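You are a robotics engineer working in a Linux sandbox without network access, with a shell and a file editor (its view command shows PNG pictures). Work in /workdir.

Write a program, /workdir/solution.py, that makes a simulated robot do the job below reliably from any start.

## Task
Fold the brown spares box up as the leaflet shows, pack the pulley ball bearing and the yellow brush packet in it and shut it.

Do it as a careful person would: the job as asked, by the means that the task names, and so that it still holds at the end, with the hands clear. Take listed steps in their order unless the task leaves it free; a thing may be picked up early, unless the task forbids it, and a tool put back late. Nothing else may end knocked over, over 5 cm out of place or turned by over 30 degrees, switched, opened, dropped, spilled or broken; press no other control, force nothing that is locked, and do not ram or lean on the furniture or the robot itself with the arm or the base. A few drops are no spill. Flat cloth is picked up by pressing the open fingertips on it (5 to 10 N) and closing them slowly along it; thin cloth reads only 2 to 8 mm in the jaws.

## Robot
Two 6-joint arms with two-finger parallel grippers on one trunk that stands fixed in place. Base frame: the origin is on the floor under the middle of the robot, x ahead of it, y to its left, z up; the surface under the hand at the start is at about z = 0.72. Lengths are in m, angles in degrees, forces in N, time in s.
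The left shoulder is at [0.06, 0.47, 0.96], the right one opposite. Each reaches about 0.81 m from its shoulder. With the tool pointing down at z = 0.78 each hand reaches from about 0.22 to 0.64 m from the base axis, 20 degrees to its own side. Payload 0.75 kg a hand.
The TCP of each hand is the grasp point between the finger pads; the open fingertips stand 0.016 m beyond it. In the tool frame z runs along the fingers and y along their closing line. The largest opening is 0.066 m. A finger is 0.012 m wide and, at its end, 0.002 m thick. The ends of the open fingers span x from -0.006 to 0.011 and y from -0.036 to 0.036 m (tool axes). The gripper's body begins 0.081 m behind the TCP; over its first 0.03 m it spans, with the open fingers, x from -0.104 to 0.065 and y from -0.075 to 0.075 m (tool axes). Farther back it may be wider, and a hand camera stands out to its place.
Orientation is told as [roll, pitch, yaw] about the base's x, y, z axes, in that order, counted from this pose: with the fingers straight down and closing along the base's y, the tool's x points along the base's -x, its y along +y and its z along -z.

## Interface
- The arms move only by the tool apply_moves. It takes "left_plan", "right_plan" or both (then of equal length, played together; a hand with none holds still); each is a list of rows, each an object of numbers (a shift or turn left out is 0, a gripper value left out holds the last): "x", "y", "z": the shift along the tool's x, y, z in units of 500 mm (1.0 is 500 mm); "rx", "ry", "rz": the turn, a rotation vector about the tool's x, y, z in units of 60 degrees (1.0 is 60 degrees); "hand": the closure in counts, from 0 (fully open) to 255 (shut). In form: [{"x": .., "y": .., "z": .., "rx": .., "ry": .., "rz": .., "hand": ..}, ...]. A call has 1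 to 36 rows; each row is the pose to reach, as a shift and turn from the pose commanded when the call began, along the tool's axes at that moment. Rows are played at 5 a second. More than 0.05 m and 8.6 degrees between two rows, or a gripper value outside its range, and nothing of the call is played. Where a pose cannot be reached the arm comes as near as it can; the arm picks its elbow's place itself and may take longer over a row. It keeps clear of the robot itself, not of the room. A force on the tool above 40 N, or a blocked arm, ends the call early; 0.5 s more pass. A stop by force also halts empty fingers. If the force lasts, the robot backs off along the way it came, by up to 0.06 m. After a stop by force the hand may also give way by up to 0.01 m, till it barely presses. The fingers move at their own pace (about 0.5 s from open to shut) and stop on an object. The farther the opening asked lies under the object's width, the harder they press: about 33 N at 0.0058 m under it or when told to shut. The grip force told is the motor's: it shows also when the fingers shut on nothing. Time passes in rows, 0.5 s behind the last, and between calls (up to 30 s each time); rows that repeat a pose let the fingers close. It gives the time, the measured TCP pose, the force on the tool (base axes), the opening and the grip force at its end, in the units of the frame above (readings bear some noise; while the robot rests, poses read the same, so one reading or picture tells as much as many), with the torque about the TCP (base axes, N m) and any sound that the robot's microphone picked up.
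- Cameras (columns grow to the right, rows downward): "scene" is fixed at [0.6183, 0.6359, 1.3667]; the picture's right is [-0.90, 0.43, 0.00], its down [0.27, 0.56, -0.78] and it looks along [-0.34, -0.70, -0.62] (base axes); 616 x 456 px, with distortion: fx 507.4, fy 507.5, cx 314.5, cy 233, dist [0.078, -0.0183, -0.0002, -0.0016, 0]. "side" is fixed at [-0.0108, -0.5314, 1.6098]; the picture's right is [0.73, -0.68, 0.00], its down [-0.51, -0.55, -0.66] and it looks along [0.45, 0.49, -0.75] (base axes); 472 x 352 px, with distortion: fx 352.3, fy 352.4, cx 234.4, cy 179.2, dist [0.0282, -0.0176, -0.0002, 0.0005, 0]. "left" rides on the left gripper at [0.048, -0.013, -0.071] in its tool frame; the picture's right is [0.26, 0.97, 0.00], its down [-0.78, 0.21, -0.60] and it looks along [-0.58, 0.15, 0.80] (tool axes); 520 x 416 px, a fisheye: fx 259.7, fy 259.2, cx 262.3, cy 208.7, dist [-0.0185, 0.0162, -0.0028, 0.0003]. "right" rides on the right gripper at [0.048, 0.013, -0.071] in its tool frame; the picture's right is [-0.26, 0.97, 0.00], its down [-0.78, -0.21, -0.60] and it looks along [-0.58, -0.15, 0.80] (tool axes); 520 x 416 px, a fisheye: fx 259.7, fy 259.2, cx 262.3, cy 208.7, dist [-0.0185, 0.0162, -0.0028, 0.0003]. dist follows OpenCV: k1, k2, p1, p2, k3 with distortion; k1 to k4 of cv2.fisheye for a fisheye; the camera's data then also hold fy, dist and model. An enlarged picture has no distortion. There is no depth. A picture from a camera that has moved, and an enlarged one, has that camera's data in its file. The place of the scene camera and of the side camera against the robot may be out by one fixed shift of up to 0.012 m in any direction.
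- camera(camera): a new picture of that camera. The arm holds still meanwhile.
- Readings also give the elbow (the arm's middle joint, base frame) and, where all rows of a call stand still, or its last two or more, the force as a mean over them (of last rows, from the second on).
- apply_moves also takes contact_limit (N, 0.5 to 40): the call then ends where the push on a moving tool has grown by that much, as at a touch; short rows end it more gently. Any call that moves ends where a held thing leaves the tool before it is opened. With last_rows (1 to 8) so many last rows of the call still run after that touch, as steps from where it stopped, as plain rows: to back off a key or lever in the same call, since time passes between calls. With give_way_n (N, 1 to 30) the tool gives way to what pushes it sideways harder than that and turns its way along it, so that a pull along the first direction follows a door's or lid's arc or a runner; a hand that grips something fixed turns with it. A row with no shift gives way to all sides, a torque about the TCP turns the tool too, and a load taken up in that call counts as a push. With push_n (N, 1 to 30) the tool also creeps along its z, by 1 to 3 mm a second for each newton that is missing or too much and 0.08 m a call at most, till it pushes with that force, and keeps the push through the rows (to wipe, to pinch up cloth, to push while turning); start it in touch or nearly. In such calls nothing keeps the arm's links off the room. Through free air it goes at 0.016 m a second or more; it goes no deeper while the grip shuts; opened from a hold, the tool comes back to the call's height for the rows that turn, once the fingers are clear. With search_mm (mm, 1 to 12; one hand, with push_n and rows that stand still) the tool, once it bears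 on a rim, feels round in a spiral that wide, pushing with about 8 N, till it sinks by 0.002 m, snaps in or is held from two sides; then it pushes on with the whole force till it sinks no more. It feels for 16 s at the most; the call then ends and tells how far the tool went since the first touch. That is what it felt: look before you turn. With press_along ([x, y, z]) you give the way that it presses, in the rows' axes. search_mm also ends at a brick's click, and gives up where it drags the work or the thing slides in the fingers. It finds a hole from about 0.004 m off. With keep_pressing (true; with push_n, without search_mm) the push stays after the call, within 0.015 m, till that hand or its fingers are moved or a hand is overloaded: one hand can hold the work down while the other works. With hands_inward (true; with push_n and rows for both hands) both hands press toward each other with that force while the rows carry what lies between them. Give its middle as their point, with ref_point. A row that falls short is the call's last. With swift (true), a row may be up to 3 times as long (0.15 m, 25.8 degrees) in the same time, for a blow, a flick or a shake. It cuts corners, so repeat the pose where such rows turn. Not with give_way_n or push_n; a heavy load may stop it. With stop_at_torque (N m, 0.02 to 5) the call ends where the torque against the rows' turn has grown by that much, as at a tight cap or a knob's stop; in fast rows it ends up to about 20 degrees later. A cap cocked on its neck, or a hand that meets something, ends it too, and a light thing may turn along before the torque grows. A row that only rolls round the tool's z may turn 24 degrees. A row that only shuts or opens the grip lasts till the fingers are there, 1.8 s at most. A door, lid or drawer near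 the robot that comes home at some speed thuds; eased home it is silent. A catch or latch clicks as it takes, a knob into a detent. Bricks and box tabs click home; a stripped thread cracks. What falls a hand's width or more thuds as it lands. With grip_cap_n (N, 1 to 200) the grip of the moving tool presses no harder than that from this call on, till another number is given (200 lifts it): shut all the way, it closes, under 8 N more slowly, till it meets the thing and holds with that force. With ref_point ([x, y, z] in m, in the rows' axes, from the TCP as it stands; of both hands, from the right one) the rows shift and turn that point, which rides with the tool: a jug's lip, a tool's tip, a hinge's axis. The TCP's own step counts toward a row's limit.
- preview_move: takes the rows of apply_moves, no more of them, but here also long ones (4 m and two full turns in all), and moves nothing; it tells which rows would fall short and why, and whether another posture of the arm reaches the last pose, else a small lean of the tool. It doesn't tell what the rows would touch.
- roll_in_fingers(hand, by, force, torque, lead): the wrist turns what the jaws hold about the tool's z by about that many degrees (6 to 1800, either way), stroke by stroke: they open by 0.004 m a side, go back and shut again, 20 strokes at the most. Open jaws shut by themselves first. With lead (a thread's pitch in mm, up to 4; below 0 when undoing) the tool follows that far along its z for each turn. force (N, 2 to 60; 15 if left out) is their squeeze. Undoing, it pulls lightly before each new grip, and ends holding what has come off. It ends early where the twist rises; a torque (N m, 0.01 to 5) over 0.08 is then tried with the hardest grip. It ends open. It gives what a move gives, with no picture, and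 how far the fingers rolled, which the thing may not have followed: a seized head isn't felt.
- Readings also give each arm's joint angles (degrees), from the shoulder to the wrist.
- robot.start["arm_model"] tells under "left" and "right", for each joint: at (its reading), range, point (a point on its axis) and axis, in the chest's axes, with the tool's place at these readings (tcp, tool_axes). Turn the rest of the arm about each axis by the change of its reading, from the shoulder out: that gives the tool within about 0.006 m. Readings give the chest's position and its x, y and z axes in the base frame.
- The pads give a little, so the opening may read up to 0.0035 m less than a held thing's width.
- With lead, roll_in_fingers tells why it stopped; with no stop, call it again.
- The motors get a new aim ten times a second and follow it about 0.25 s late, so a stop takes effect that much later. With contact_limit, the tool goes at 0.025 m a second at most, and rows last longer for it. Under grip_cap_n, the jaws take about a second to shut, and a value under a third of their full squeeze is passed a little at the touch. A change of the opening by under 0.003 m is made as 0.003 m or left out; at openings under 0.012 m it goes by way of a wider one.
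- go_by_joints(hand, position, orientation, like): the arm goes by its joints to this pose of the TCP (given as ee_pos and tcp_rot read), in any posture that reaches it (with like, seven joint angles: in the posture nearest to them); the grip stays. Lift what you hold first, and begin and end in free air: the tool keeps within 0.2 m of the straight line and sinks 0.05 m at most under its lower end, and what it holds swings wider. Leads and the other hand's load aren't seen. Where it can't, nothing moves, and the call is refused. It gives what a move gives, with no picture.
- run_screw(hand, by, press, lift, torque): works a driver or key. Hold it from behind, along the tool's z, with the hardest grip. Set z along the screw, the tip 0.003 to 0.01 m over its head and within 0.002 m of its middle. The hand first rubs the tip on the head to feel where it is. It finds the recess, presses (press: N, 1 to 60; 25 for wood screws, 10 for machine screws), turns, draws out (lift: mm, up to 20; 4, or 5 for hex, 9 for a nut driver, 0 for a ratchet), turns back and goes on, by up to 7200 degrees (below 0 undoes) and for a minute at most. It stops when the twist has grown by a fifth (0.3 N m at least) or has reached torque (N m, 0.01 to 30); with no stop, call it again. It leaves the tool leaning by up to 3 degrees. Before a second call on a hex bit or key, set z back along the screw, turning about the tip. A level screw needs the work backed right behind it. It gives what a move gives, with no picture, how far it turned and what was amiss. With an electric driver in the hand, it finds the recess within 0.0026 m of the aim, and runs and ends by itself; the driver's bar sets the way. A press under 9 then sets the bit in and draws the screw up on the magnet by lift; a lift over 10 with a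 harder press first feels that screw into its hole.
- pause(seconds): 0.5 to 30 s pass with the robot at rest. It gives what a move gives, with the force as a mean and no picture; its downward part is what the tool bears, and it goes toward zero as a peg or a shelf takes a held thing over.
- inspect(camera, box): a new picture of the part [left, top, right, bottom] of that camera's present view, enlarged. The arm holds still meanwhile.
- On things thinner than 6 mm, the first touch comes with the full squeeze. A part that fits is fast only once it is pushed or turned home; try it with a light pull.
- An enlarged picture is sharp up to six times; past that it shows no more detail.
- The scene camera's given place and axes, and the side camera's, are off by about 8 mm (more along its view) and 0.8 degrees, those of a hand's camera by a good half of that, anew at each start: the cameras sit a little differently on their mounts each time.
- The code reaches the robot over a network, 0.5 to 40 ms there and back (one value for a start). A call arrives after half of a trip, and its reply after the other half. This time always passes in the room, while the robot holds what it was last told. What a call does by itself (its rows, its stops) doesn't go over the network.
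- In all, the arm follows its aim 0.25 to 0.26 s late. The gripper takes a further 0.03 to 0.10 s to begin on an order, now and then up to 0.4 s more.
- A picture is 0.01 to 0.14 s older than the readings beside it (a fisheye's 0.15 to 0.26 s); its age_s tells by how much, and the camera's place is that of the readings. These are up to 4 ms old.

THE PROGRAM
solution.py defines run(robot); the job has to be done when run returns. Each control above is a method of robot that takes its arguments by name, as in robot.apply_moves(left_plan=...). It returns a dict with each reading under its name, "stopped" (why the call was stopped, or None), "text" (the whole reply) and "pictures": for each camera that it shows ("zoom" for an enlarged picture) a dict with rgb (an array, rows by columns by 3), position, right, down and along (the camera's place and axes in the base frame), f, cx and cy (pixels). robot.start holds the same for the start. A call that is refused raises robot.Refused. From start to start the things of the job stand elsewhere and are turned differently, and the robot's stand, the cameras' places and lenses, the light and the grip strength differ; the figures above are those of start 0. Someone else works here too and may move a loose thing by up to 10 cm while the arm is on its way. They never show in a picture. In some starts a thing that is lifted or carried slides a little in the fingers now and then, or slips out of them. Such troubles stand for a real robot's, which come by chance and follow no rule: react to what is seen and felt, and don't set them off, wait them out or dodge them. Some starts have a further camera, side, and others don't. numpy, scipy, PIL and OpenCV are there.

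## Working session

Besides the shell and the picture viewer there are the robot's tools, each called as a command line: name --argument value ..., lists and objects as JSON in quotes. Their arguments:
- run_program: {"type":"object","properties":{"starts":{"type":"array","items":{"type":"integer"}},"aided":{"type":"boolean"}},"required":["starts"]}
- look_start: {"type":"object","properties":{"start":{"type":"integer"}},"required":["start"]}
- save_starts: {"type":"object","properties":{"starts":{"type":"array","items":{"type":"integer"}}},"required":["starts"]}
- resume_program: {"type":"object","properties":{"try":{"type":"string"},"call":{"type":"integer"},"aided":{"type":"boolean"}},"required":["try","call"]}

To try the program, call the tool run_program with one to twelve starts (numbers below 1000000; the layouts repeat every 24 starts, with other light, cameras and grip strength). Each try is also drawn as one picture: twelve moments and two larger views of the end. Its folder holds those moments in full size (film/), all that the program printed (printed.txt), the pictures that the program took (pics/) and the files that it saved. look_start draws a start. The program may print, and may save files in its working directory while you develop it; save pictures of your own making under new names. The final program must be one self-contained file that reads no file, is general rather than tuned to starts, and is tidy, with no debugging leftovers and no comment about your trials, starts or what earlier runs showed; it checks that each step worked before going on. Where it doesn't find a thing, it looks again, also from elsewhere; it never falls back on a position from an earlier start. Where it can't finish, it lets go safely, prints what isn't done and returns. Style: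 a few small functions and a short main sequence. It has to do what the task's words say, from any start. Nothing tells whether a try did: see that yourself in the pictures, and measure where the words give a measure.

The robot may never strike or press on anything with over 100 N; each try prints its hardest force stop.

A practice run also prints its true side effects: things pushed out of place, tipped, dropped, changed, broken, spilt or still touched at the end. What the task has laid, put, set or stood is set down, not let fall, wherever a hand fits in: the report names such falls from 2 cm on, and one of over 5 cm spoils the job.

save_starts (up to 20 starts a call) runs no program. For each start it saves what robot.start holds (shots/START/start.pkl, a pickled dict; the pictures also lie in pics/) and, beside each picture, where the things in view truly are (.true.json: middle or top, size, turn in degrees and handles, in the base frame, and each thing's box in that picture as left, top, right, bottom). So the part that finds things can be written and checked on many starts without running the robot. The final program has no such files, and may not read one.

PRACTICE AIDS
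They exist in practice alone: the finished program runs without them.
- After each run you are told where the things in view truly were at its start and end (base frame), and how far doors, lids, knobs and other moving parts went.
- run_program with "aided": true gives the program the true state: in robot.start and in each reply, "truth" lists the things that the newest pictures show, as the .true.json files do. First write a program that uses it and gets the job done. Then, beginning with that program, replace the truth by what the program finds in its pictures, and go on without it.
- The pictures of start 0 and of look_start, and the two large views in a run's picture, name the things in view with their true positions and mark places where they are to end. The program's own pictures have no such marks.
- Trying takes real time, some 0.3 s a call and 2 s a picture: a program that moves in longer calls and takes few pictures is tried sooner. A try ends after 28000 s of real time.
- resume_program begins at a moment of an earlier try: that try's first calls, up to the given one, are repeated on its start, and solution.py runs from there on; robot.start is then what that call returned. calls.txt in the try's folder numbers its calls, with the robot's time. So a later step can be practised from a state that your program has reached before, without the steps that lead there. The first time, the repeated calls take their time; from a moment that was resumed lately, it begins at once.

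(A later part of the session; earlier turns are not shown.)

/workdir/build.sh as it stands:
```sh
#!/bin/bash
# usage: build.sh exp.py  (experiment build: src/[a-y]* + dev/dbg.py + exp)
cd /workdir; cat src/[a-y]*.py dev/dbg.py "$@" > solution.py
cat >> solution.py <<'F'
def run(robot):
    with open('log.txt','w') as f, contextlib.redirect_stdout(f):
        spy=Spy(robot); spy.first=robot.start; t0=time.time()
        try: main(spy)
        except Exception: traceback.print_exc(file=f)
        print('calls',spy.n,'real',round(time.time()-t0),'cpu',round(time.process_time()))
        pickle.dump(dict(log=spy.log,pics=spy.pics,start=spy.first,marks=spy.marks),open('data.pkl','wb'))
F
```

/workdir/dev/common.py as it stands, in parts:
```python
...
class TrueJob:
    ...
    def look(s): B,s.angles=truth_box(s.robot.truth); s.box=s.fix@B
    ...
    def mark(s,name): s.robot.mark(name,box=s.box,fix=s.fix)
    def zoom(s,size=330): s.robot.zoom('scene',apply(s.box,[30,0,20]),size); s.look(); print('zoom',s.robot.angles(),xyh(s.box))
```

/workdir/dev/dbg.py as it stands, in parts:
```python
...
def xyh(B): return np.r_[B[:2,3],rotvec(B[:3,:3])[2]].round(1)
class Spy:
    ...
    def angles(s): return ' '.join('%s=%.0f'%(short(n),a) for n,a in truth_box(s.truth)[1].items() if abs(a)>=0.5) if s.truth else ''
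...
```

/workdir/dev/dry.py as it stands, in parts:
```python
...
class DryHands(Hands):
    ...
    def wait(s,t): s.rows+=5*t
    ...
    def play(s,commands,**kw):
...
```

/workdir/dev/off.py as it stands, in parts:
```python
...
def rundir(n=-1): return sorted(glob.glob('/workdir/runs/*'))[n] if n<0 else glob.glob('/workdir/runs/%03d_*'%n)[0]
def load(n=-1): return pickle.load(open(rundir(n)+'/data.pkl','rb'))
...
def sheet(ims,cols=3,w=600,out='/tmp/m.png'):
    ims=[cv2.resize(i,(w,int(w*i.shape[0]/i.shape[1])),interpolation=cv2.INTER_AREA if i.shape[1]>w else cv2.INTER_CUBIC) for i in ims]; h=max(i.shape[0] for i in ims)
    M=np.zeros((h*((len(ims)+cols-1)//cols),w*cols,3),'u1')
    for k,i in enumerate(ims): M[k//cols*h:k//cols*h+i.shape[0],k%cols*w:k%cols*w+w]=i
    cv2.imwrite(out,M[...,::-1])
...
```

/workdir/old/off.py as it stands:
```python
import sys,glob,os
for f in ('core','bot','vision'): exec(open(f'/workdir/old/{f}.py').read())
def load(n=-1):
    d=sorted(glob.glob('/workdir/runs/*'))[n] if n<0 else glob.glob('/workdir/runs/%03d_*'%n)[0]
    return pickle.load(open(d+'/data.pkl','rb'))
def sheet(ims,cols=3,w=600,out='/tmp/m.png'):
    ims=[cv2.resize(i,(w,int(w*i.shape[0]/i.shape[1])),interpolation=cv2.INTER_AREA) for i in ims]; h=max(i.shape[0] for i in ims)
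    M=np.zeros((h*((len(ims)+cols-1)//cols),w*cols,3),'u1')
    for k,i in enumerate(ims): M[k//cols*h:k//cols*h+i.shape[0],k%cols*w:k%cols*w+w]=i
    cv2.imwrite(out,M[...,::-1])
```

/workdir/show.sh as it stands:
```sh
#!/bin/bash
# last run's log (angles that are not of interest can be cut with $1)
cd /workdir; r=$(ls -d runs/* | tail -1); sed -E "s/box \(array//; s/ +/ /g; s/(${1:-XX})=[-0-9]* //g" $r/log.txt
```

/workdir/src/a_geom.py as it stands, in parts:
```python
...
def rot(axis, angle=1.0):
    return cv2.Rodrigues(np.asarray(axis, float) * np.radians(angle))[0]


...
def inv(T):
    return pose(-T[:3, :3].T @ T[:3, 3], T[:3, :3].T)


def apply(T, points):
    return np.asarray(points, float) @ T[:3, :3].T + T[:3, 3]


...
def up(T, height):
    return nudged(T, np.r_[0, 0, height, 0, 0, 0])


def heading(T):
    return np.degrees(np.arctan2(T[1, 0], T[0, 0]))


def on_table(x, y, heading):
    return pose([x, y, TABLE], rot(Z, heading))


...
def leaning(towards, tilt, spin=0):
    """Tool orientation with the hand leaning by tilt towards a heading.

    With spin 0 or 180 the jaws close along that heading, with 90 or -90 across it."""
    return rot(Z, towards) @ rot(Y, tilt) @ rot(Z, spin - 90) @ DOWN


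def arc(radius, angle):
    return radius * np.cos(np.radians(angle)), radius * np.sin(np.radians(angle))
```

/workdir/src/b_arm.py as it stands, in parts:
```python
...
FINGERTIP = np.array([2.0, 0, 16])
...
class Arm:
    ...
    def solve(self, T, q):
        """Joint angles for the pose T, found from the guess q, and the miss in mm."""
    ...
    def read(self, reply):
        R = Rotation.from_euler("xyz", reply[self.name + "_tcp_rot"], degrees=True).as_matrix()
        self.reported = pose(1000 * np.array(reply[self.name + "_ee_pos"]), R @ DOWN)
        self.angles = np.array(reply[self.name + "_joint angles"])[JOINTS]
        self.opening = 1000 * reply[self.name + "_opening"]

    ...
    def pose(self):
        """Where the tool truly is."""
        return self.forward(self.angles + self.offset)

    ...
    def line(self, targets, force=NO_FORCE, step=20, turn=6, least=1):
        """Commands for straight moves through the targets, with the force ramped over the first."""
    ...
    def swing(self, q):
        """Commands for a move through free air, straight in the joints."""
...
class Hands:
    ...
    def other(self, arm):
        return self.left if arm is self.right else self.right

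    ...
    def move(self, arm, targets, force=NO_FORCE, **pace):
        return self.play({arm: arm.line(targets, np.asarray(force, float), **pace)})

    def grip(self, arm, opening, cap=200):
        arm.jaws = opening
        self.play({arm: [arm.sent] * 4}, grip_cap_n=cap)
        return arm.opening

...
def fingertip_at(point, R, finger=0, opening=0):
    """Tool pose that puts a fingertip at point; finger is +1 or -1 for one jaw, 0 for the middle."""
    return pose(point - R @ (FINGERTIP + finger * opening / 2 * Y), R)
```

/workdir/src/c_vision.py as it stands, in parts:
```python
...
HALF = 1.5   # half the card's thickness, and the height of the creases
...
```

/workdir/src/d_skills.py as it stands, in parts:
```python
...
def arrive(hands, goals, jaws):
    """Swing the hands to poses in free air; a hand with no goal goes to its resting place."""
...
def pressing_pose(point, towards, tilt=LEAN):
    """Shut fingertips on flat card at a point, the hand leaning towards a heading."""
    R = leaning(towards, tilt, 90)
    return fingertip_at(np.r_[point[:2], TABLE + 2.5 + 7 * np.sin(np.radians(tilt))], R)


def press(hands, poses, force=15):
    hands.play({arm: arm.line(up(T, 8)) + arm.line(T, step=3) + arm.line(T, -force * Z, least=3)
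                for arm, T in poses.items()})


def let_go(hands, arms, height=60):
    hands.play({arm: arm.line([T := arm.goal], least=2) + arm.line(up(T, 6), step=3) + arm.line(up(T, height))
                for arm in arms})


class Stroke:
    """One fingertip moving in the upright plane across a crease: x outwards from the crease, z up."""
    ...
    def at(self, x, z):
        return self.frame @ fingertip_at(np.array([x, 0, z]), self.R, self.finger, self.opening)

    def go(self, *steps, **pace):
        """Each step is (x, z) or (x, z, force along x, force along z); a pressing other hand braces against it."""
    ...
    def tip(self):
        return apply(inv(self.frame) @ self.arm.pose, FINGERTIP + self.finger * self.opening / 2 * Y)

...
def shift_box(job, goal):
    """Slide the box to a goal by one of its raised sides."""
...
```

```bash
cd /workdir && cat > dev/lid.py <<'E'
def on_lid(back,lid,s,out=HALF):
    return np.add(arc(39.1,back),arc(s,back+lid))+arc(out,back+lid-90)+(0,HALF)
def on_flap(back,lid,flap,s,out=HALF):
    return on_lid(back,lid,112.9,0)+arc(s,back+lid+flap)+arc(out,back+lid+flap-90)
def sayer(job):
    robot=job.robot; L,R=job.hands.arms
    def say(t):
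        job.look(); a=job.angles; F=job.box@pose([61.5,0,0]); tips=apply(inv(F)@L.pose,[FINGERTIP+L.opening/2*Y,FINGERTIP-L.opening/2*Y])[:,[0,2]]
        print('#%d'%robot.n,t,'low',tips[0].round(),'up',tips[1].round(),'R',apply(inv(F)@R.pose,FINGERTIP).round(),[round(a[k]) for k in('back','lid','flap')],[round(a[k]) for k in('left wing','right wing','left back ear','right back ear')],xyh(job.box).round(),robot.truth['brown spares box']['tilt'])
    return say
def raise_lid(job,say):
    h=job.hands; L,R=h.arms
    frame=job.box@pose([61.5,0,0]); s=Stroke(h,L,frame,0,40,66)
    T=job.box@fingertip_at(np.array([-30,-82,27]),leaning(180,40,90))
    arrive(h,{R:up(T,50),L:s.at(190,70)},{R:30,L:66}); h.move(R,T,step=10); h.grip(R,0); h.move(R,T,-12*Z,least=3); say('held')
    s.go((180,20),(168,8),(160,8),step=6); say('under')
    for part in(((3,2),(8,6),(18,12)),((34,20),(50,28)),((66,36),(80,42))):
        s.go(*[(*on_lid(b,l,115,4),*arc(1.5,b+l+80)) for b,l in part],step=8); say('lift')
    s.go(*[on_lid(b,l,115,4) for b,l in((60,32),(45,22))],on_lid(40,18,125,15),step=10); say('rest')
def claw(job,say):
    h=job.hands; L,R=h.arms; b0,l0=job.angles['back'],job.angles['lid']
    s=Stroke(h,L,job.box@pose([61.5,0,0]),0,40,66,outer=False)
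    s.go(s.tip()[[0,2]]+(0,20),on_lid(b0,l0,150,30),on_lid(b0,l0,100,30),on_lid(b0,l0,54,15),step=12); say('behind')
    for b,l in((b0+4,l0+2),(66,l0+6),(82,l0+10),(90,34),(90,42)):
        s.go((*on_lid(b,l,56,3.5),*arc(3,b+l+85)),step=6); say('%d %d'%(b,l))
    T=R.goal; h.move(R,T,least=2); h.grip(R,24); h.move(R,[T@pose([0,0,-25]),T@pose([0,0,-60])],step=10); say('holder off')
    for b,l in((90,50),(90,58)):
        s.go((*on_lid(b,l,56,3.5),*arc(2.5,b+l+85)),step=6); say('%d %d'%(b,l))
    return s
E
cat > dev/e24.py <<'E'
def main(robot):
    job=TrueJob(robot,50,'set'); h=hands=job.hands; L,R=h.arms; say=sayer(job)
    raise_lid(job,say); job.mark('raised')
    claw(job,say); job.zoom(250); job.mark('claw')
E
./build.sh dev/common.py dev/lid.py dev/e24.py
```

```text
(no output)
```

resume_program --try "050_start3" --call 472 --aided true

```text
start 3: the program ran to its end; ended at 1000 s after 21 calls; force stops 0; side effects: spares box lid is still touched; picture: runs/051_start3/film.png
truly, at the start (base frame, m): brown spares box middle [0.324, -0.033, 0.721], turned -92.0 degrees; pulley ball bearing middle [0.393, 0.183, 0.731], turned 169.0 degrees; brown spares box inside top [0.325, -0.033, 0.723], turned -92.0 degrees; yellow brush packet middle [0.416, -0.233, 0.731], turned -55.0 degrees; brown spares box right back ear middle [0.401, -0.136, 0.721], turned to 0.0 degrees (shut 90.0, open 0.0); brown spares box right side middle [0.32, -0.134, 0.721], turned to 0.0 degrees (shut 90.0, open 0.0); brown spares box right lid wing middle [0.48, -0.129, 0.721], turned to 0.0 degrees (shut 90.0, open 0.0); brown spares box left side middle [0.327, 0.068, 0.721], turned to 0.0 degrees (shut 90.0, open 0.0); brown spares box right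 front ear middle [0.238, -0.131, 0.721], turned to -0.0 degrees (shut 90.0, open 0.0); brown spares box left back ear middle [0.407, 0.065, 0.721], turned to 0.0 degrees (shut 90.0, open 0.0); brown spares box back wall middle [0.405, -0.035, 0.721], turned to -0.0 degrees (shut 90.0, open 0.0); brown spares box left front ear middle [0.244, 0.071, 0.721], turned to -0.0 degrees (shut 90.0, open 0.0); brown spares box lid middle [0.481, -0.038, 0.721], turned to -0.0 degrees (shut 90.0, open 0.0); brown spares box left lid wing middle [0.486, 0.053, 0.721], turned to 0.0 degrees (shut 90.0, open 0.0); brown spares box front wall middle [0.242, -0.03, 0.721], turned to -0.0 degrees (shut 90.0, open 0.0); brown spares box wall top middle [0.219, -0.03, 0.721], turned to -0.0 degrees (shut 90.0, open 0.0)
truly, at the end (base frame, m): brown spares box middle [0.308, -0.005, 0.721], turned -11.0 degrees; pulley ball bearing middle [0.276, 0.004, 0.734], turned 157.0 degrees; brown spares box inside top [0.308, -0.004, 0.723], turned -11.0 degrees; yellow brush packet middle [0.342, -0.008, 0.734], turned -100.0 degrees; brown spares box lid middle [0.31, 0.008, 0.79], turned to 57.4 degrees (shut 90.0, open 0.0); brown spares box back wall middle [0.32, 0.055, 0.741], turned to 90.7 degrees (shut 90.0, open 0.0); brown spares box left back ear middle [0.261, 0.063, 0.741], turned to 90.1 degrees (shut 90.0, open 0.0); brown spares box right lid wing middle [0.382, -0.016, 0.78], turned to 98.3 degrees (shut 90.0, open 0.0); brown spares box right back ear middle [0.377, 0.04, 0.741], turned to 90.1 degrees (shut 90.0, open 0.0); brown spares box left lid wing middle [0.234, 0.013, 0.78], turned to 96.1 degrees (shut 90.0, open 0.0); brown spares box lid flap middle [0.298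, -0.054, 0.816], turned to 48.6 degrees (shut 90.0, open 0.0); brown spares box right side middle [0.388, -0.021, 0.741], turned to 89.9 degrees (shut 90.0, open 0.0); brown spares box wall top middle [0.296, -0.063, 0.761], turned to 82.0 degrees (shut 90.0, open 0.0); brown spares box left side middle [0.227, 0.011, 0.741], turned to 89.0 degrees (shut 90.0, open 0.0); brown spares box front wall middle [0.296, -0.066, 0.741], turned to 89.3 degrees (shut 90.0, open 0.0); brown spares box inner wall middle [0.297, -0.059, 0.742], turned to 96.8 degrees (shut 90.0, open 0.0)
truly, parts that move: brown spares box right back ear turns from 90 (shut) to 0 (open) degrees: 0 at the start, 0 to 90.1 on the way, 90.1 at the end; brown spares box right side turns from 90 (shut) to 0 (open) degrees: 0 at the start, 0 to 90.6 on the way, 89.9 at the end; brown spares box right lid wing turns from 90 (shut) to 0 (open) degrees: 0 at the start, 0 to 98.5 on the way, 98.3 at the end; brown spares box left side turns from 90 (shut) to 0 (open) degrees: 0 at the start, 0 to 89.2 on the way, 89 at the end; brown spares box right front ear turns from 90 (shut) to 0 (open) degrees: -0 at the start, -0 to 89.5 on the way, 89.5 at the end; brown spares box left back ear turns from 90 (shut) to 0 (open) degrees: 0 at the start, 0 to 90.1 on the way, 90.1 at the end; brown spares box back wall turns from 90 (shut) to 0 (open) degrees: -0 at the start, -0.2 to 90.7 on the way, 90.7 at the end; brown spares box left front ear turns from 90 (shut) to 0 (open) degrees: -0 at the start, -0 to 89.5 on the way, 89.5 at the end
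```

```bash
cd /workdir && ./show.sh 'LFE|RFE|front|rim|inner|LS|RS' | grep -v pinch
```

```text
#476 held low [192. 67.] up [141. 109.] R [-88. -83. 30.] [0, 0, 48] [96, 98, 87, 90] [306. -1. 81.] 0
#477 under low [162. 5.] up [111. 48.] R [-87. -83. 30.] [0, 0, 48] [96, 98, 87, 90] [306. -1. 81.] 0
#478 lift low [141. 68.] up [ 90. 110.] R [-87. -84. 30.] [15, 13, 50] [96, 98, 87, 90] [306. -1. 81.] 0
#479 lift low [ 51. 146.] up [ 1. 188.] R [-87. -82. 30.] [53, 23, 49] [96, 98, 87, 90] [306. -1. 81.] 0
#480 lift low [-52. 139.] up [-103. 181.] R [-88. -81. 30.] [72, 50, 49] [96, 98, 87, 90] [306. -1. 82.] 0
#481 rest low [109. 126.] up [ 59. 168.] R [-88. -82. 30.] [30, 23, 49] [96, 98, 87, 90] [306. -1. 82.] 0
MARK raised call 481
#482 behind low [129. 12.] up [79. 54.] R [-88. -83. 31.] [33, 24, 49] [96, 98, 88, 90] [306. -1. 82.] 0
#483 34 25 low [109. 30.] up [59. 72.] R [-88. -83. 30.] [41, 27, 49] [96, 98, 88, 90] [306. -1. 82.] 0
#484 66 29 low [58. 52.] up [ 8. 94.] R [-89. -83. 30.] [66, 36, 49] [96, 98, 88, 90] [306. -0. 82.] 0
#485 82 33 low [32. 48.] up [-19. 90.] R [-89. -83. 30.] [80, 40, 49] [96, 98, 89, 90] [306. -0. 82.] 0
#486 90 34 low [18. 44.] up [-33. 87.] R [-89. -83. 30.] [89, 40, 49] [96, 98, 89, 90] [306. -0. 82.] 0
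#487 90 42 low [11. 41.] up [-39. 83.] R [-89. -83. 30.] [91, 44, 49] [96, 98, 90, 90] [306. -0. 82.] 0
#490 holder off low [15. 41.] up [-35. 83.] R [-122. -84. 72.] [91, 42, 49] [96, 98, 90, 90] [304. -5. 79.] 0
#491 90 50 low [10. 34.] up [-40. 76.] R [-122. -84. 72.] [91, 49, 49] [96, 98, 90, 90] [304. -5. 79.] 0
#492 90 58 low [ 5. 28.] up [-45. 71.] R [-122. -84. 72.] [91, 57, 49] [96, 98, 90, 90] [304. -5. 79.] 0
zoom back=91 lid=57 flap=49 LBE=90 LW=96 RBE=90 RW=98 [304.5 -5.2 79.2]
MARK claw call 493
calls 493 real 103 cpu 1
```

```bash
cd /workdir && cat >> dev/lid.py <<'E'
def tuck(job,say,phi0):
    h=job.hands; L,R=h.arms; F=job.box@pose([61.5,0,0]); B=Stroke(h,R,F,0,-35,0); Rm=F[:3,:3]
    def A(l): return Stroke(h,L,F,0,np.degrees(np.arccos(-(2.5-3*np.cos(np.radians(l))+13.6*np.sin(np.radians(l)))/66))-l,66)
    R.jaws=0; h.play({R:R.swing(R.solve(B.at(*on_flap(90,58,phi0,26,30)),R.goal_q)[0])}); say('over')
    h.play({R:R.line(B.at(*on_flap(90,58,phi0,22,3)),step=6),L:L.line(A(58).at(3,27),Rm@[-2,0,-1])}); say('on')
    extra=0
    for l,f in((60,phi0+13),(64,78),(68,92),(71,102),(73,102),(76,100)):
        for k in range(2):
            push=2.0*(f-30)/22/np.sin(np.radians(f))+extra; P=on_flap(90,l,f,22 if l<74 else 19,3); force=np.insert(arc(push,l-90),1,0)
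            h.play({R:R.line(B.at(*P),Rm@force,least=4),L:L.line(A(l).at(3,27),Rm@[-force[0],0,-2],least=4)})
            err=(P[0]-3)-(B.tip()[0]-A(l).tip()[0]); say('%d %d push %.1f err %.1f'%(l,f,push,err)); extra+=np.clip(.25*err,-1.5,1.5)
            if abs(err)<2: break
    job.mark('in')
    h.play({R:R.line([B.at(P[0]-4,P[1]+2),B.at(P[0]-30,P[1]+30)],least=3),L:L.line(A(80).at(3,27),Rm@[-1,0,-5],least=4)}); say('off')
    for l,fz in((85,-7),(90,-9),(93,-12)):
        h.move(L,A(l).at(3,27),Rm@[-1,0,fz],least=4); say('press %d'%l)
    job.mark('pressed'); h.wait(3)
    h.move(L,L.goal,least=3); say('slack'); h.move(L,A(90).at(9,35),step=3); say('up8'); h.move(L,up(L.goal,100)); say('up'); h.wait(10); say('end'); h.wait(30); say('end')
E
cat > dev/e24.py <<'E'
def main(robot):
    job=TrueJob(robot,51,'claw'); h=hands=job.hands; L,R=h.arms; say=sayer(job)
    tuck(job,say,49); job.zoom(250)
E
./build.sh dev/common.py dev/lid.py dev/e24.py
```

```text
(no output)
```

resume_program --try "051_start3" --call 493 --aided true

```text
start 3: the program ran to its end; ended at 1009 s after 5 calls; force stops 1, the hardest at 41 N; side effects: spares box lid is still touched; picture: runs/052_start3/film.png
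truly, at the start (base frame, m): brown spares box middle [0.324, -0.033, 0.721], turned -92.0 degrees; pulley ball bearing middle [0.393, 0.183, 0.731], turned 169.0 degrees; brown spares box inside top [0.325, -0.033, 0.723], turned -92.0 degrees; yellow brush packet middle [0.416, -0.233, 0.731], turned -55.0 degrees; brown spares box right back ear middle [0.401, -0.136, 0.721], turned to 0.0 degrees (shut 90.0, open 0.0); brown spares box right side middle [0.32, -0.134, 0.721], turned to 0.0 degrees (shut 90.0, open 0.0); brown spares box right lid wing middle [0.48, -0.129, 0.721], turned to 0.0 degrees (shut 90.0, open 0.0); brown spares box left side middle [0.327, 0.068, 0.721], turned to 0.0 degrees (shut 90.0, open 0.0); brown spares box right front ear middle [0.238, -0.131, 0.721], turned to -0.0 degrees (shut 90.0, open 0.0); brown spares box left back ear middle [0.407, 0.065, 0.721], turned to 0.0 degrees (shut 90.0, open 0.0); brown spares box back wall middle [0.405, -0.035, 0.721], turned to -0.0 degrees (shut 90.0, open 0.0); brown spares box left front ear middle [0.244, 0.071, 0.721], turned to -0.0 degrees (shut 90.0, open 0.0); brown spares box lid middle [0.481, -0.038, 0.721], turned to -0.0 degrees (shut 90.0, open 0.0); brown spares box left lid wing middle [0.486, 0.053, 0.721], turned to 0.0 degrees (shut 90.0, open 0.0); brown spares box front wall middle [0.242, -0.03, 0.721], turned to -0.0 degrees (shut 90.0, open 0.0); brown spares box wall top middle [0.219, -0.03, 0.721], turned to -0.0 degrees (shut 90.0, open 0.0)
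truly, at the end (base frame, m): brown spares box middle [0.255, -0.011, 0.721], turned -41.0 degrees; pulley ball bearing middle [0.231, 0.013, 0.734], turned 128.0 degrees; brown spares box inside top [0.256, -0.009, 0.723], turned -41.0 degrees; yellow brush packet middle [0.284, -0.029, 0.734], turned -129.0 degrees; brown spares box right lid wing middle [0.334, -0.035, 0.8], turned to 95.8 degrees (shut 90.0, open 0.0); brown spares box lid middle [0.286, 0.025, 0.805], turned to 56.1 degrees (shut 90.0, open 0.0); brown spares box back wall middle [0.301, 0.042, 0.739], turned to 66.2 degrees (shut 90.0, open 0.0); brown spares box right back ear middle [0.338, -0.006, 0.741], turned to 90.4 degrees (shut 90.0, open 0.0); brown spares box right side middle [0.316, -0.064, 0.741], turned to 89.8 degrees (shut 90.0, open 0.0); brown spares box lid flap middle [0.256, -0.009, 0.855], turned to 49.9 degrees (shut 90.0, open 0.0); brown spares box left back ear middle [0.249, 0.072, 0.74], turned to 89.8 degrees (shut 90.0, open 0.0); brown spares box wall top middle [0.216, -0.055, 0.761], turned to 82.1 degrees (shut 90.0, open 0.0); brown spares box left lid wing middle [0.221, 0.064, 0.8], turned to 97.6 degrees (shut 90.0, open 0.0); brown spares box inner wall middle [0.219, -0.052, 0.742], turned to 96.8 degrees (shut 90.0, open 0.0); brown spares box front wall middle [0.214, -0.057, 0.741], turned to 89.3 degrees (shut 90.0, open 0.0); brown spares box left side middle [0.194, 0.043, 0.741], turned to 92.0 degrees (shut 90.0, open 0.0)
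truly, parts that move: brown spares box right back ear turns from 90 (shut) to 0 (open) degrees: 0 at the start, 0 to 92.6 on the way, 90.4 at the end; brown spares box right side turns from 90 (shut) to 0 (open) degrees: 0 at the start, 0 to 90.6 on the way, 89.8 at the end; brown spares box right lid wing turns from 90 (shut) to 0 (open) degrees: 0 at the start, 0 to 98.4 on the way, 95.8 at the end; brown spares box left side turns from 90 (shut) to 0 (open) degrees: 0 at the start, 0 to 92 on the way, 92 at the end; brown spares box right front ear turns from 90 (shut) to 0 (open) degrees: -0 at the start, -0 to 89.5 on the way, 89.5 at the end; brown spares box left back ear turns from 90 (shut) to 0 (open) degrees: 0 at the start, 0 to 90.1 on the way, 89.8 at the end; brown spares box back wall turns from 90 (shut) to 0 (open) degrees: -0 at the start, -0 to 90.7 on the way, 66.2 at the end; brown spares box left front ear turns from 90 (shut) to 0 (open) degrees: -0 at the start, -0 to 89.5 on the way, 89.5 at the end
```

```bash
cd /workdir && ./show.sh 'LFE|RFE|front|rim|inner|LS|RS' | grep -v pinch
```

```text
#494 over low [38. 28.] up [-3. 71.] R [-73. -70. 121.] [77, 45, 50] [96, 98, 89, 90] [248. -16. 46.] 0
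#495 on low [43. 24.] up [ 2. 69.] R [-64. -70. 96.] [59, 67, 66] [96, 97, 89, 90] [248. -15. 47.] 0
#496 60 62 push 3.3 err 6.7 low [46. 25.] up [ 5. 68.] R [-60. -71. 96.] [58, 68, 68] [99, 97, 87, 90] [248. -15. 47.] 0
#497 60 62 push 4.8 err 7.2 low [46. 25.] up [ 4. 68.] R [-62. -71. 94.] [58, 68, 68] [102, 97, 90, 93] [248. -14. 47.] 0
 * call 498 stopped stopped in row 4 (right hand): the force on the tool passed its limit at 41 N (the readings are from after the stop); the commanded pose is now the measured one
Traceback (most recent call last):
 File "solution.py", line 831, in run
 try: main(spy)
 ~~~~^^^^^
 File "solution.py", line 827, in main
 tuck(job,say,49); job.zoom(250)
 ~~~~^^^^^^^^^^^^
 File "solution.py", line 816, in tuck
 h.play({R:R.line(B.at(*P),Rm@force,least=4),L:L.line(A(l).at(3,27),Rm@[-force[0],0,-2],least=4)})
 ~~~~~~^^^^^^^^^^^^^^^^^^^^^^^^^^^^^^^^^^^^^^^^^^^^^^^^^^^^^^^^^^^^^^^^^^^^^^^^^^^^^^^^^^^^^^^^^^^
 File "solution.py", line 288, in play
 raise Trouble(stopped)
<run_path>.Trouble: stopped in row 4 (right hand): the force on the tool passed its limit at 41 N (the readings are from after the stop); the commanded pose is now the measured one
calls 498 real 25 cpu 1
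```

```bash
cd /workdir && python - <<'E'
s=open('dev/lid.py').read()
s=s.replace("R.jaws=0; h.play({R:R.swing(R.solve(B.at(*on_flap(90,58,phi0,26,30)),R.goal_q)[0])}); say('over')",
"h.move(R,R.goal@pose([0,0,-60])); R.jaws=0; h.move(R,[B.at(-170,125),B.at(*on_flap(90,58,phi0,26,25))]); say('over')")
open('dev/lid.py','w').write(s)
E
./build.sh dev/common.py dev/lid.py dev/e24.py
```

```text
(no output)
```

resume_program --try "051_start3" --call 493 --aided true

```text
start 3: the program ran to its end; ended at 1070 s after 21 calls; force stops 0; side effects: none; picture: runs/053_start3/film.png
truly, at the start (base frame, m): brown spares box middle [0.324, -0.033, 0.721], turned -92.0 degrees; pulley ball bearing middle [0.393, 0.183, 0.731], turned 169.0 degrees; brown spares box inside top [0.325, -0.033, 0.723], turned -92.0 degrees; yellow brush packet middle [0.416, -0.233, 0.731], turned -55.0 degrees; brown spares box right back ear middle [0.401, -0.136, 0.721], turned to 0.0 degrees (shut 90.0, open 0.0); brown spares box right side middle [0.32, -0.134, 0.721], turned to 0.0 degrees (shut 90.0, open 0.0); brown spares box right lid wing middle [0.48, -0.129, 0.721], turned to 0.0 degrees (shut 90.0, open 0.0); brown spares box left side middle [0.327, 0.068, 0.721], turned to 0.0 degrees (shut 90.0, open 0.0); brown spares box right front ear middle [0.238, -0.131, 0.721], turned to -0.0 degrees (shut 90.0, open 0.0); brown spares box left back ear middle [0.407, 0.065, 0.721], turned to 0.0 degrees (shut 90.0, open 0.0); brown spares box back wall middle [0.405, -0.035, 0.721], turned to -0.0 degrees (shut 90.0, open 0.0); brown spares box left front ear middle [0.244, 0.071, 0.721], turned to -0.0 degrees (shut 90.0, open 0.0); brown spares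 box lid middle [0.481, -0.038, 0.721], turned to -0.0 degrees (shut 90.0, open 0.0); brown spares box left lid wing middle [0.486, 0.053, 0.721], turned to 0.0 degrees (shut 90.0, open 0.0); brown spares box front wall middle [0.242, -0.03, 0.721], turned to -0.0 degrees (shut 90.0, open 0.0); brown spares box wall top middle [0.219, -0.03, 0.721], turned to -0.0 degrees (shut 90.0, open 0.0)
truly, at the end (base frame, m): brown spares box middle [0.308, -0.008, 0.721], turned -12.0 degrees; brown spares box inside top [0.308, -0.006, 0.723], turned -12.0 degrees; brown spares box wall top middle [0.296, -0.065, 0.761], turned to 82.1 degrees (shut 90.0, open 0.0); brown spares box front wall middle [0.295, -0.069, 0.741], turned to 89.3 degrees (shut 90.0, open 0.0); brown spares box inner wall middle [0.297, -0.062, 0.742], turned to 96.7 degrees (shut 90.0, open 0.0); brown spares box lid flap middle [0.298, -0.057, 0.739], turned to 83.2 degrees (shut 90.0, open 0.0); brown spares box right front ear middle [0.352, -0.077, 0.741], turned to 89.5 degrees (shut 90.0, open 0.0); brown spares box left front ear middle [0.24, -0.054, 0.741], turned to 89.5 degrees (shut 90.0, open 0.0); brown spares box lid middle [0.309, -0.001, 0.757], turned to 96.2 degrees (shut 90.0, open 0.0); brown spares box right lid wing middle [0.383, -0.018, 0.743], turned to 97.3 degrees (shut 90.0, open 0.0); brown spares box right side middle [0.388, -0.025, 0.741], turned to 89.8 degrees (shut 90.0, open 0.0); brown spares box left lid wing middle [0.235, 0.013, 0.743], turned to 94.8 degrees (shut 90.0, open 0.0); brown spares box left side middle [0.228, 0.008, 0.741], turned to 89.7 degrees (shut 90.0, open 0.0); brown spares box back wall middle [0.321, 0.053, 0.741], turned to 87.0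 degrees (shut 90.0, open 0.0); brown spares box right back ear middle [0.378, 0.037, 0.741], turned to 89.3 degrees (shut 90.0, open 0.0); brown spares box left back ear middle [0.262, 0.061, 0.741], turned to 89.4 degrees (shut 90.0, open 0.0)
truly, parts that move: brown spares box right back ear turns from 90 (shut) to 0 (open) degrees: 0 at the start, 0 to 90.1 on the way, 89.3 at the end; brown spares box right side turns from 90 (shut) to 0 (open) degrees: 0 at the start, 0 to 89.9 on the way, 89.8 at the end; brown spares box right lid wing turns from 90 (shut) to 0 (open) degrees: 0 at the start, 0 to 98.3 on the way, 97.3 at the end; brown spares box left side turns from 90 (shut) to 0 (open) degrees: 0 at the start, 0 to 89.7 on the way, 89.7 at the end; brown spares box right front ear turns from 90 (shut) to 0 (open) degrees: -0 at the start, -0 to 89.5 on the way, 89.5 at the end; brown spares box left back ear turns from 90 (shut) to 0 (open) degrees: 0 at the start, 0 to 90.1 on the way, 89.4 at the end; brown spares box back wall turns from 90 (shut) to 0 (open) degrees: -0 at the start, -0 to 90.7 on the way, 87 at the end; brown spares box left front ear turns from 90 (shut) to 0 (open) degrees: -0 at the start, -0 to 89.5 on the way, 89.5 at the end
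```

```bash
cd /workdir && ./show.sh 'LFE|RFE|front|rim|inner|LS|RS' | grep -v pinch
```

```text
#495 over low [ 6. 28.] up [-45. 71.] R [-126. -0. 115.] [91, 58, 49] [96, 98, 90, 90] [304. -6. 79.] 0
#496 on low [ 2. 27.] up [-46. 72.] R [-115. -1. 96.] [91, 58, 55] [96, 98, 90, 90] [304. -8. 79.] 0
#497 60 62 push 3.3 err -3.2 low [ 3. 25.] up [-47. 68.] R [-115. -0. 86.] [90, 64, 60] [96, 98, 90, 90] [304. -8. 79.] 0
#498 60 62 push 2.5 err -2.8 low [ 3. 25.] up [-47. 68.] R [-116. 0. 85.] [90, 64, 60] [96, 98, 90, 90] [304. -8. 79.] 0
#499 64 78 push 3.0 err -1.3 low [ 5. 24.] up [-48. 64.] R [-114. -0. 73.] [84, 75, 64] [96, 98, 89, 90] [304. -8. 78.] 0
#500 68 92 push 3.8 err 0.4 low [ 4. 24.] up [-51. 61.] R [-114. -1. 62.] [85, 79, 79] [96, 98, 89, 89] [304. -6. 78.] 0
#501 71 102 push 5.0 err 0.9 low [ 3. 24.] up [-53. 58.] R [-113. -1. 53.] [85, 81, 96] [95, 98, 89, 89] [304. -5. 78.] 0
#502 73 102 push 5.2 err -1.9 low [ 4. 24.] up [-53. 56.] R [-110. -1. 51.] [85, 82, 105] [95, 98, 89, 89] [304. -6. 78.] 0
#503 76 100 push 4.5 err -1.3 low [ 3. 24.] up [-56. 53.] R [-112. -0. 47.] [86, 84, 100] [95, 98, 89, 89] [304. -6. 78.] 0
MARK in call 503
#504 off low [ 4. 24.] up [-56. 50.] R [-142. -1. 78.] [86, 86, 90] [95, 98, 89, 89] [304. -8. 78.] 0
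#505 press 85 low [ 6. 21.] up [-57. 42.] R [-143. -0. 78.] [87, 93, 86] [95, 97, 89, 89] [304. -8. 78.] 0
#506 press 90 low [ 7. 22.] up [-57. 38.] R [-143. -0. 79.] [87, 96, 84] [95, 97, 90, 89] [304. -8. 78.] 0
#507 press 93 low [ 4. 26.] up [-60. 38.] R [-143. -0. 79.] [91, 93, 88] [95, 97, 90, 90] [304. -8. 78.] 0
MARK pressed call 507
#509 slack low [ 5. 26.] up [-60. 38.] R [-144. 0. 79.] [91, 93, 88] [95, 97, 90, 90] [304. -8. 78.] 0
#510 up8 low [11. 35.] up [-53. 51.] R [-144. 0. 79.] [87, 96, 83] [95, 97, 89, 89] [304. -8. 78.] 0
#511 up low [ 13. 134.] up [-51. 150.] R [-144. 1. 79.] [87, 96, 83] [95, 97, 89, 89] [304. -8. 78.] 0
#512 end low [ 12. 138.] up [-52. 154.] R [-144. 1. 80.] [87, 96, 83] [95, 97, 89, 89] [304. -8. 78.] 0
#513 end low [ 10. 143.] up [-54. 160.] R [-143. -0. 82.] [87, 96, 83] [95, 97, 89, 89] [304. -8. 78.] 0
zoom back=87 lid=96 flap=83 LBE=89 LW=95 RBE=89 RW=97 [304.5 -8.2 78.2]
calls 514 real 98 cpu 1
```

```bash
cd /workdir; ls runs/053_start3/film; python - <<'E'
exec(open('/workdir/dev/off.py').read())
d=load(53); fs=sorted(glob.glob(rundir(53)+'/film/*'))
sheet([d['pics'][-1]['rgb']]+[cv2.imread(f)[...,::-1] for f in (fs[1],fs[2],fs[3])],2,700)
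E
```

```text
00_1000s.png
01_1000s.png
02_1000s.png
03_1070s.png
04_1070s.png
05_1070s.png
06_1070s.png
07_1070s.png
08_1070s.png
09_1070s.png
10_1070s.png
11_1070s.png
```

View /tmp/m.png

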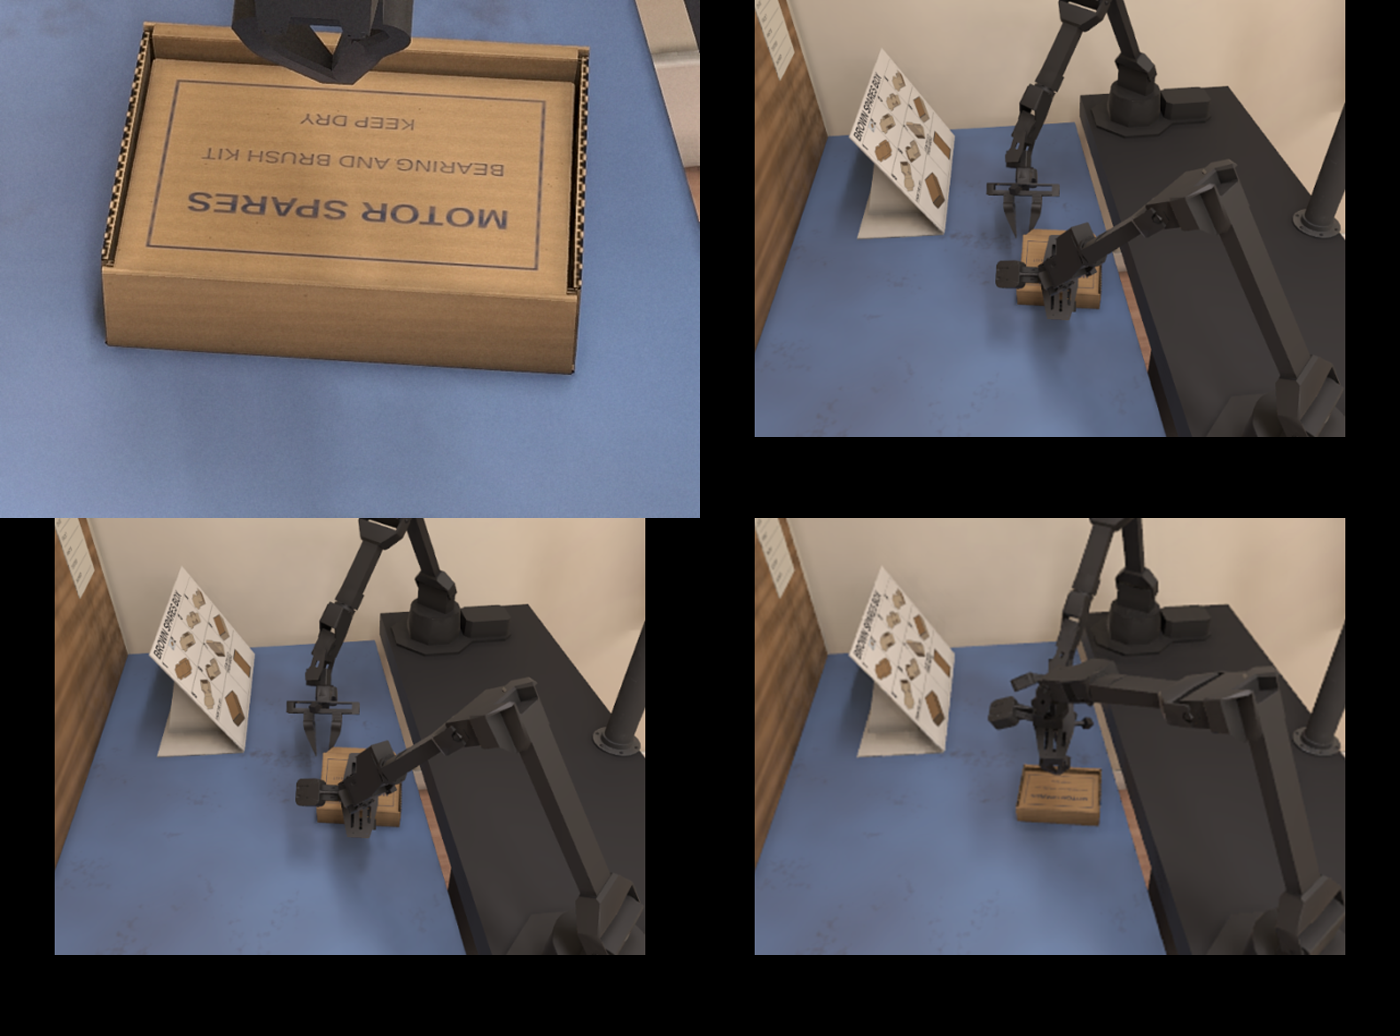

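```bash
cd /workdir
cat > dev/e25.py <<'E'
def trials(job,name,W,crease,w,hold,cases):
    h=job.hands; H=h.other(W); robot=job.robot; job.look()
    fr=lambda: job.box@pose([*crease[:2],0],rot(Z,crease[2]))
    held=pressing_pose(apply(job.box,[*hold[:2],0]),heading(fr())+180,hold[2])
    arrive(h,{H:up(held,60),W:Stroke(h,W,fr(),0,15,40).at(w+20,70)},{H:0,W:40}); press(h,{H:held},20)
    for tilt,push,down in cases:
        job.look(); s=Stroke(h,W,fr(),0,tilt,40); print(name,'tilt',tilt,'push',push,'down',down,end=': ')
        def say():
            job.look(); a=job.angles[name]; t=apply(inv(fr())@s.frame,s.tip()); p=rot(Y,a)@(t-[0,0,1.5])-[w,0,0]
            print('a%.0f (%.1f %.1f)'%(a,p[0],p[2]),end=' ')
        s.go((w+5,10)); s.go((w+4,0),(w+4,0,0,-4),step=3,least=2); z0=s.tip()[2]
        s.go((w,z0,-push,-down),least=5); x0,_,z1=s.tip(); print('z0 %.1f z1 %.1f x0 %.1f'%(z0,z1,x0-w),end=' '); say()
        for k in range(1,8):
            z=2.2*k; s.go((w-z*z/2/w,z0+z,-push,0),least=2); say(); x,_,zz=s.tip()
            if x<x0-6 or zz-z1>.2*w: break
        s.go((x,zz+1),(w+8,zz+3),least=3); job.look(); print('-> k',k,'slip' if x<x0-6 else 'ok','rest',job.angles[name])
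        s.go((w+4,16),(w-8,14),(w-8,3),(w-8,3,0,-4),(w-8,12),step=6)
    s.go((w+20,70)); let_go(h,[H])
def main(robot):
    job=TrueJob(robot,33,'packed'); h=hands=job.hands; L,R=h.arms
    cases=[(15,8,2),(15,6,2),(15,11,2),(15,8,0),(22,8,2),(10,8,2),(15,8,4)]
    trials(job,'flap',L,(213.5,5,0),31,(124,-25,28),cases)
    job.look(); shift_box(job,on_table(275,80,-12)); job.zoom()
    trials(job,'left wing',L,(168,77,90),31.6,(160,-20,32),cases)
E
./build.sh dev/common.py dev/e25.py
```

```text
(no output)
```

resume_program --try "033_start3" --call 400 --aided true

```text
start 3: the program ran to its end; ended at 1025 s after 154 calls; force stops 0; side effects: none; picture: runs/054_start3/film.png
truly, at the start (base frame, m): brown spares box middle [0.324, -0.033, 0.721], turned -92.0 degrees; pulley ball bearing middle [0.393, 0.183, 0.731], turned 169.0 degrees; brown spares box inside top [0.325, -0.033, 0.723], turned -92.0 degrees; yellow brush packet middle [0.416, -0.233, 0.731], turned -55.0 degrees; brown spares box right back ear middle [0.401, -0.136, 0.721], turned to 0.0 degrees (shut 90.0, open 0.0); brown spares box right side middle [0.32, -0.134, 0.721], turned to 0.0 degrees (shut 90.0, open 0.0); brown spares box right lid wing middle [0.48, -0.129, 0.721], turned to 0.0 degrees (shut 90.0, open 0.0); brown spares box left side middle [0.327, 0.068, 0.721], turned to 0.0 degrees (shut 90.0, open 0.0); brown spares box right front ear middle [0.238, -0.131, 0.721], turned to -0.0 degrees (shut 90.0, open 0.0); brown spares box left back ear middle [0.407, 0.065, 0.721], turned to 0.0 degrees (shut 90.0, open 0.0); brown spares box back wall middle [0.405, -0.035, 0.721], turned to -0.0 degrees (shut 90.0, open 0.0); brown spares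 box left front ear middle [0.244, 0.071, 0.721], turned to -0.0 degrees (shut 90.0, open 0.0); brown spares box lid middle [0.481, -0.038, 0.721], turned to -0.0 degrees (shut 90.0, open 0.0); brown spares box left lid wing middle [0.486, 0.053, 0.721], turned to 0.0 degrees (shut 90.0, open 0.0); brown spares box front wall middle [0.242, -0.03, 0.721], turned to -0.0 degrees (shut 90.0, open 0.0); brown spares box wall top middle [0.219, -0.03, 0.721], turned to -0.0 degrees (shut 90.0, open 0.0)
truly, at the end (base frame, m): brown spares box middle [0.275, 0.082, 0.721], turned -101.0 degrees; pulley ball bearing middle [0.284, 0.114, 0.734], turned 67.0 degrees; brown spares box inside top [0.277, 0.081, 0.723], turned -101.0 degrees; yellow brush packet middle [0.273, 0.048, 0.734], turned 169.0 degrees; brown spares box right lid wing middle [0.417, -0.023, 0.736], turned to 98.3 degrees (shut 90.0, open 0.0); brown spares box lid middle [0.429, 0.051, 0.721], turned to 0.0 degrees (shut 90.0, open 0.0); brown spares box left lid wing middle [0.45, 0.14, 0.722], turned to 1.6 degrees (shut 90.0, open 0.0); brown spares box lid flap middle [0.5, 0.037, 0.722], turned to 1.3 degrees (shut 90.0, open 0.0); brown spares box back wall middle [0.355, 0.066, 0.721], turned to -0.0 degrees (shut 90.0, open 0.0); brown spares box right back ear middle [0.321, 0.012, 0.741], turned to 89.9 degrees (shut 90.0, open 0.0); brown spares box left back ear middle [0.345, 0.128, 0.741], turned to 87.0 degrees (shut 90.0, open 0.0); brown spares box right side middle [0.259, 0.002, 0.741], turned to 89.8 degrees (shut 90.0, open 0.0); brown spares box left side middle [0.291, 0.162, 0.741], turned to 89.0 degrees (shut 90.0, open 0.0); brown spares box inner wall middle [0.222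, 0.093, 0.742], turned to 98.4 degrees (shut 90.0, open 0.0); brown spares box wall top middle [0.218, 0.093, 0.761], turned to 80.4 degrees (shut 90.0, open 0.0); brown spares box right front ear middle [0.207, 0.037, 0.741], turned to 89.5 degrees (shut 90.0, open 0.0)
truly, parts that move: brown spares box right back ear turns from 90 (shut) to 0 (open) degrees: 0 at the start, 0 to 90.1 on the way, 89.9 at the end; brown spares box right side turns from 90 (shut) to 0 (open) degrees: 0 at the start, 0 to 89.9 on the way, 89.8 at the end; brown spares box right lid wing turns from 90 (shut) to 0 (open) degrees: 0 at the start, 0 to 98.5 on the way, 98.3 at the end; brown spares box left side turns from 90 (shut) to 0 (open) degrees: 0 at the start, 0 to 89.2 on the way, 89 at the end; brown spares box right front ear turns from 90 (shut) to 0 (open) degrees: -0 at the start, -0 to 89.5 on the way, 89.5 at the end; brown spares box left back ear turns from 90 (shut) to 0 (open) degrees: 0 at the start, 0 to 87.2 on the way, 87 at the end; brown spares box back wall turns from 90 (shut) to 0 (open) degrees: -0 at the start, -0.2 to -0 on the way, -0 at the end; brown spares box left front ear turns from 90 (shut) to 0 (open) degrees: -0 at the start, -0 to 89.5 on the way, 89.5 at the end
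```

```bash
cd /workdir && ./show.sh 'LBE|RBE|LFE|RFE|front|rim|inner|LS|RS' | grep -v pinch
```

```text
flap tilt 15 push 8 down 2: z0 -0.5 z1 0.4 x0 -1.9 a0 (-1.9 -1.3) a2 (-0.9 -1.3) a4 (-0.7 -1.5) a8 (-0.8 -1.2) a12 (-0.8 -1.4) a14 (-0.7 -1.0) -> k 5 ok rest 0.8
flap tilt 15 push 6 down 2: z0 -0.0 z1 -0.0 x0 -0.7 a0 (-0.7 -1.5) a1 (-0.9 -0.9) a4 (-1.0 -1.0) a8 (-0.5 -1.4) a11 (-1.0 -1.2) a14 (-0.5 -0.7) -> k 5 ok rest 1.0
flap tilt 15 push 11 down 2: z0 -0.3 z1 -0.0 x0 -1.3 a0 (-1.3 -1.6) a0 (-1.2 -1.1) a1 (-1.6 -1.3) a7 (-1.6 -1.3) a12 (-1.4 -0.9) -> k 4 ok rest 1.5
flap tilt 15 push 8 down 0: z0 -0.1 z1 0.3 x0 -0.7 a0 (-0.7 -1.2) a1 (-1.0 -1.1) a4 (-1.3 -1.2) a9 (-1.0 -1.3) a12 (-1.2 -0.8) -> k 4 ok rest 1.4
flap tilt 22 push 8 down 2: z0 0.1 z1 0.8 x0 -1.0 a0 (-1.1 -0.8) a2 (-0.4 -1.1) a3 (-0.4 -1.1) a9 (-0.9 -1.0) a12 (-1.1 -0.4) -> k 4 ok rest 1.3
flap tilt 10 push 8 down 2: z0 -0.5 z1 0.2 x0 -1.4 a0 (-1.4 -1.4) a0 (-1.4 -1.5) a3 (-1.4 -1.4) a8 (-1.8 -1.0) a12 (-1.5 -1.2) a15 (-1.6 -1.0) -> k 5 ok rest 1.4
flap tilt 15 push 8 down 4: z0 -0.1 z1 0.1 x0 -1.0 a1 (-1.0 -1.8) a2 (-1.1 -1.5) a4 (-1.2 -1.6) a8 (-1.7 -1.3) a11 (-1.6 -1.2) a15 (-1.5 -1.1) -> k 5 ok rest 2.2
zoom flap=1 RW=98 [271.2 81.7 -10.8]
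left wing tilt 15 push 8 down 2: z0 -0.2 z1 0.5 x0 -3.8 a0 (-3.8 -1.1) a1 (-3.7 -1.5) a2 (-3.8 -1.3) a6 (-3.7 -1.3) a8 (-3.7 -0.9) a12 (-2.7 -1.0) a15 (-3.0 -0.5) -> k 6 ok rest 0.1
left wing tilt 15 push 6 down 2: z0 -0.3 z1 -0.1 x0 -2.9 a0 (-2.9 -1.6) a1 (-2.4 -1.5) a4 (-2.4 -1.3) a7 (-2.5 -0.7) a8 (-2.6 -0.9) a11 (-2.5 -0.8) -> k 5 ok rest 0.7
left wing tilt 15 push 11 down 2: z0 -0.3 z1 0.4 x0 -2.8 a0 (-2.8 -1.1) a0 (-3.5 -0.9) a2 (-3.5 -0.6) a4 (-3.1 -1.3) a8 (-3.4 -0.7) a13 (-3.1 -1.2) a17 (-3.2 -0.2) -> k 6 ok rest 1.9
left wing tilt 15 push 8 down 0: z0 -0.7 z1 -0.5 x0 -2.5 a1 (-3.5 -2.6) a3 (-3.7 -1.6) a4 (-3.9 -1.6) a7 (-3.7 -1.5) a10 (-3.4 -1.6) a14 (-3.4 -1.4) -> k 5 ok rest 3.0
left wing tilt 22 push 8 down 2: z0 0.1 z1 0.8 x0 -3.4 a1 (-3.4 -1.4) a1 (-3.4 -1.6) a5 (-3.2 -1.9) a9 (-3.4 -1.0) a13 (-3.4 -1.2) a15 (-3.1 -0.8) -> k 5 ok rest 2.6
left wing tilt 10 push 8 down 2: z0 -0.6 z1 -0.3 x0 -3.6 a2 (-3.6 -2.5) a3 (-3.8 -2.4) a5 (-3.7 -2.4) a7 (-3.7 -2.3) a9 (-3.7 -1.7) a14 (-4.2 -1.4) -> k 5 ok rest 3.4
left wing tilt 15 push 8 down 4: z0 -0.3 z1 -0.0 x0 -3.9 a1 (-3.9 -2.2) a2 (-3.8 -2.1) a4 (-3.6 -2.1) a8 (-3.9 -1.9) a12 (-3.6 -2.1) a15 (-3.6 -1.6) -> k 5 ok rest 3.5
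calls 554 real 342 cpu 5
```

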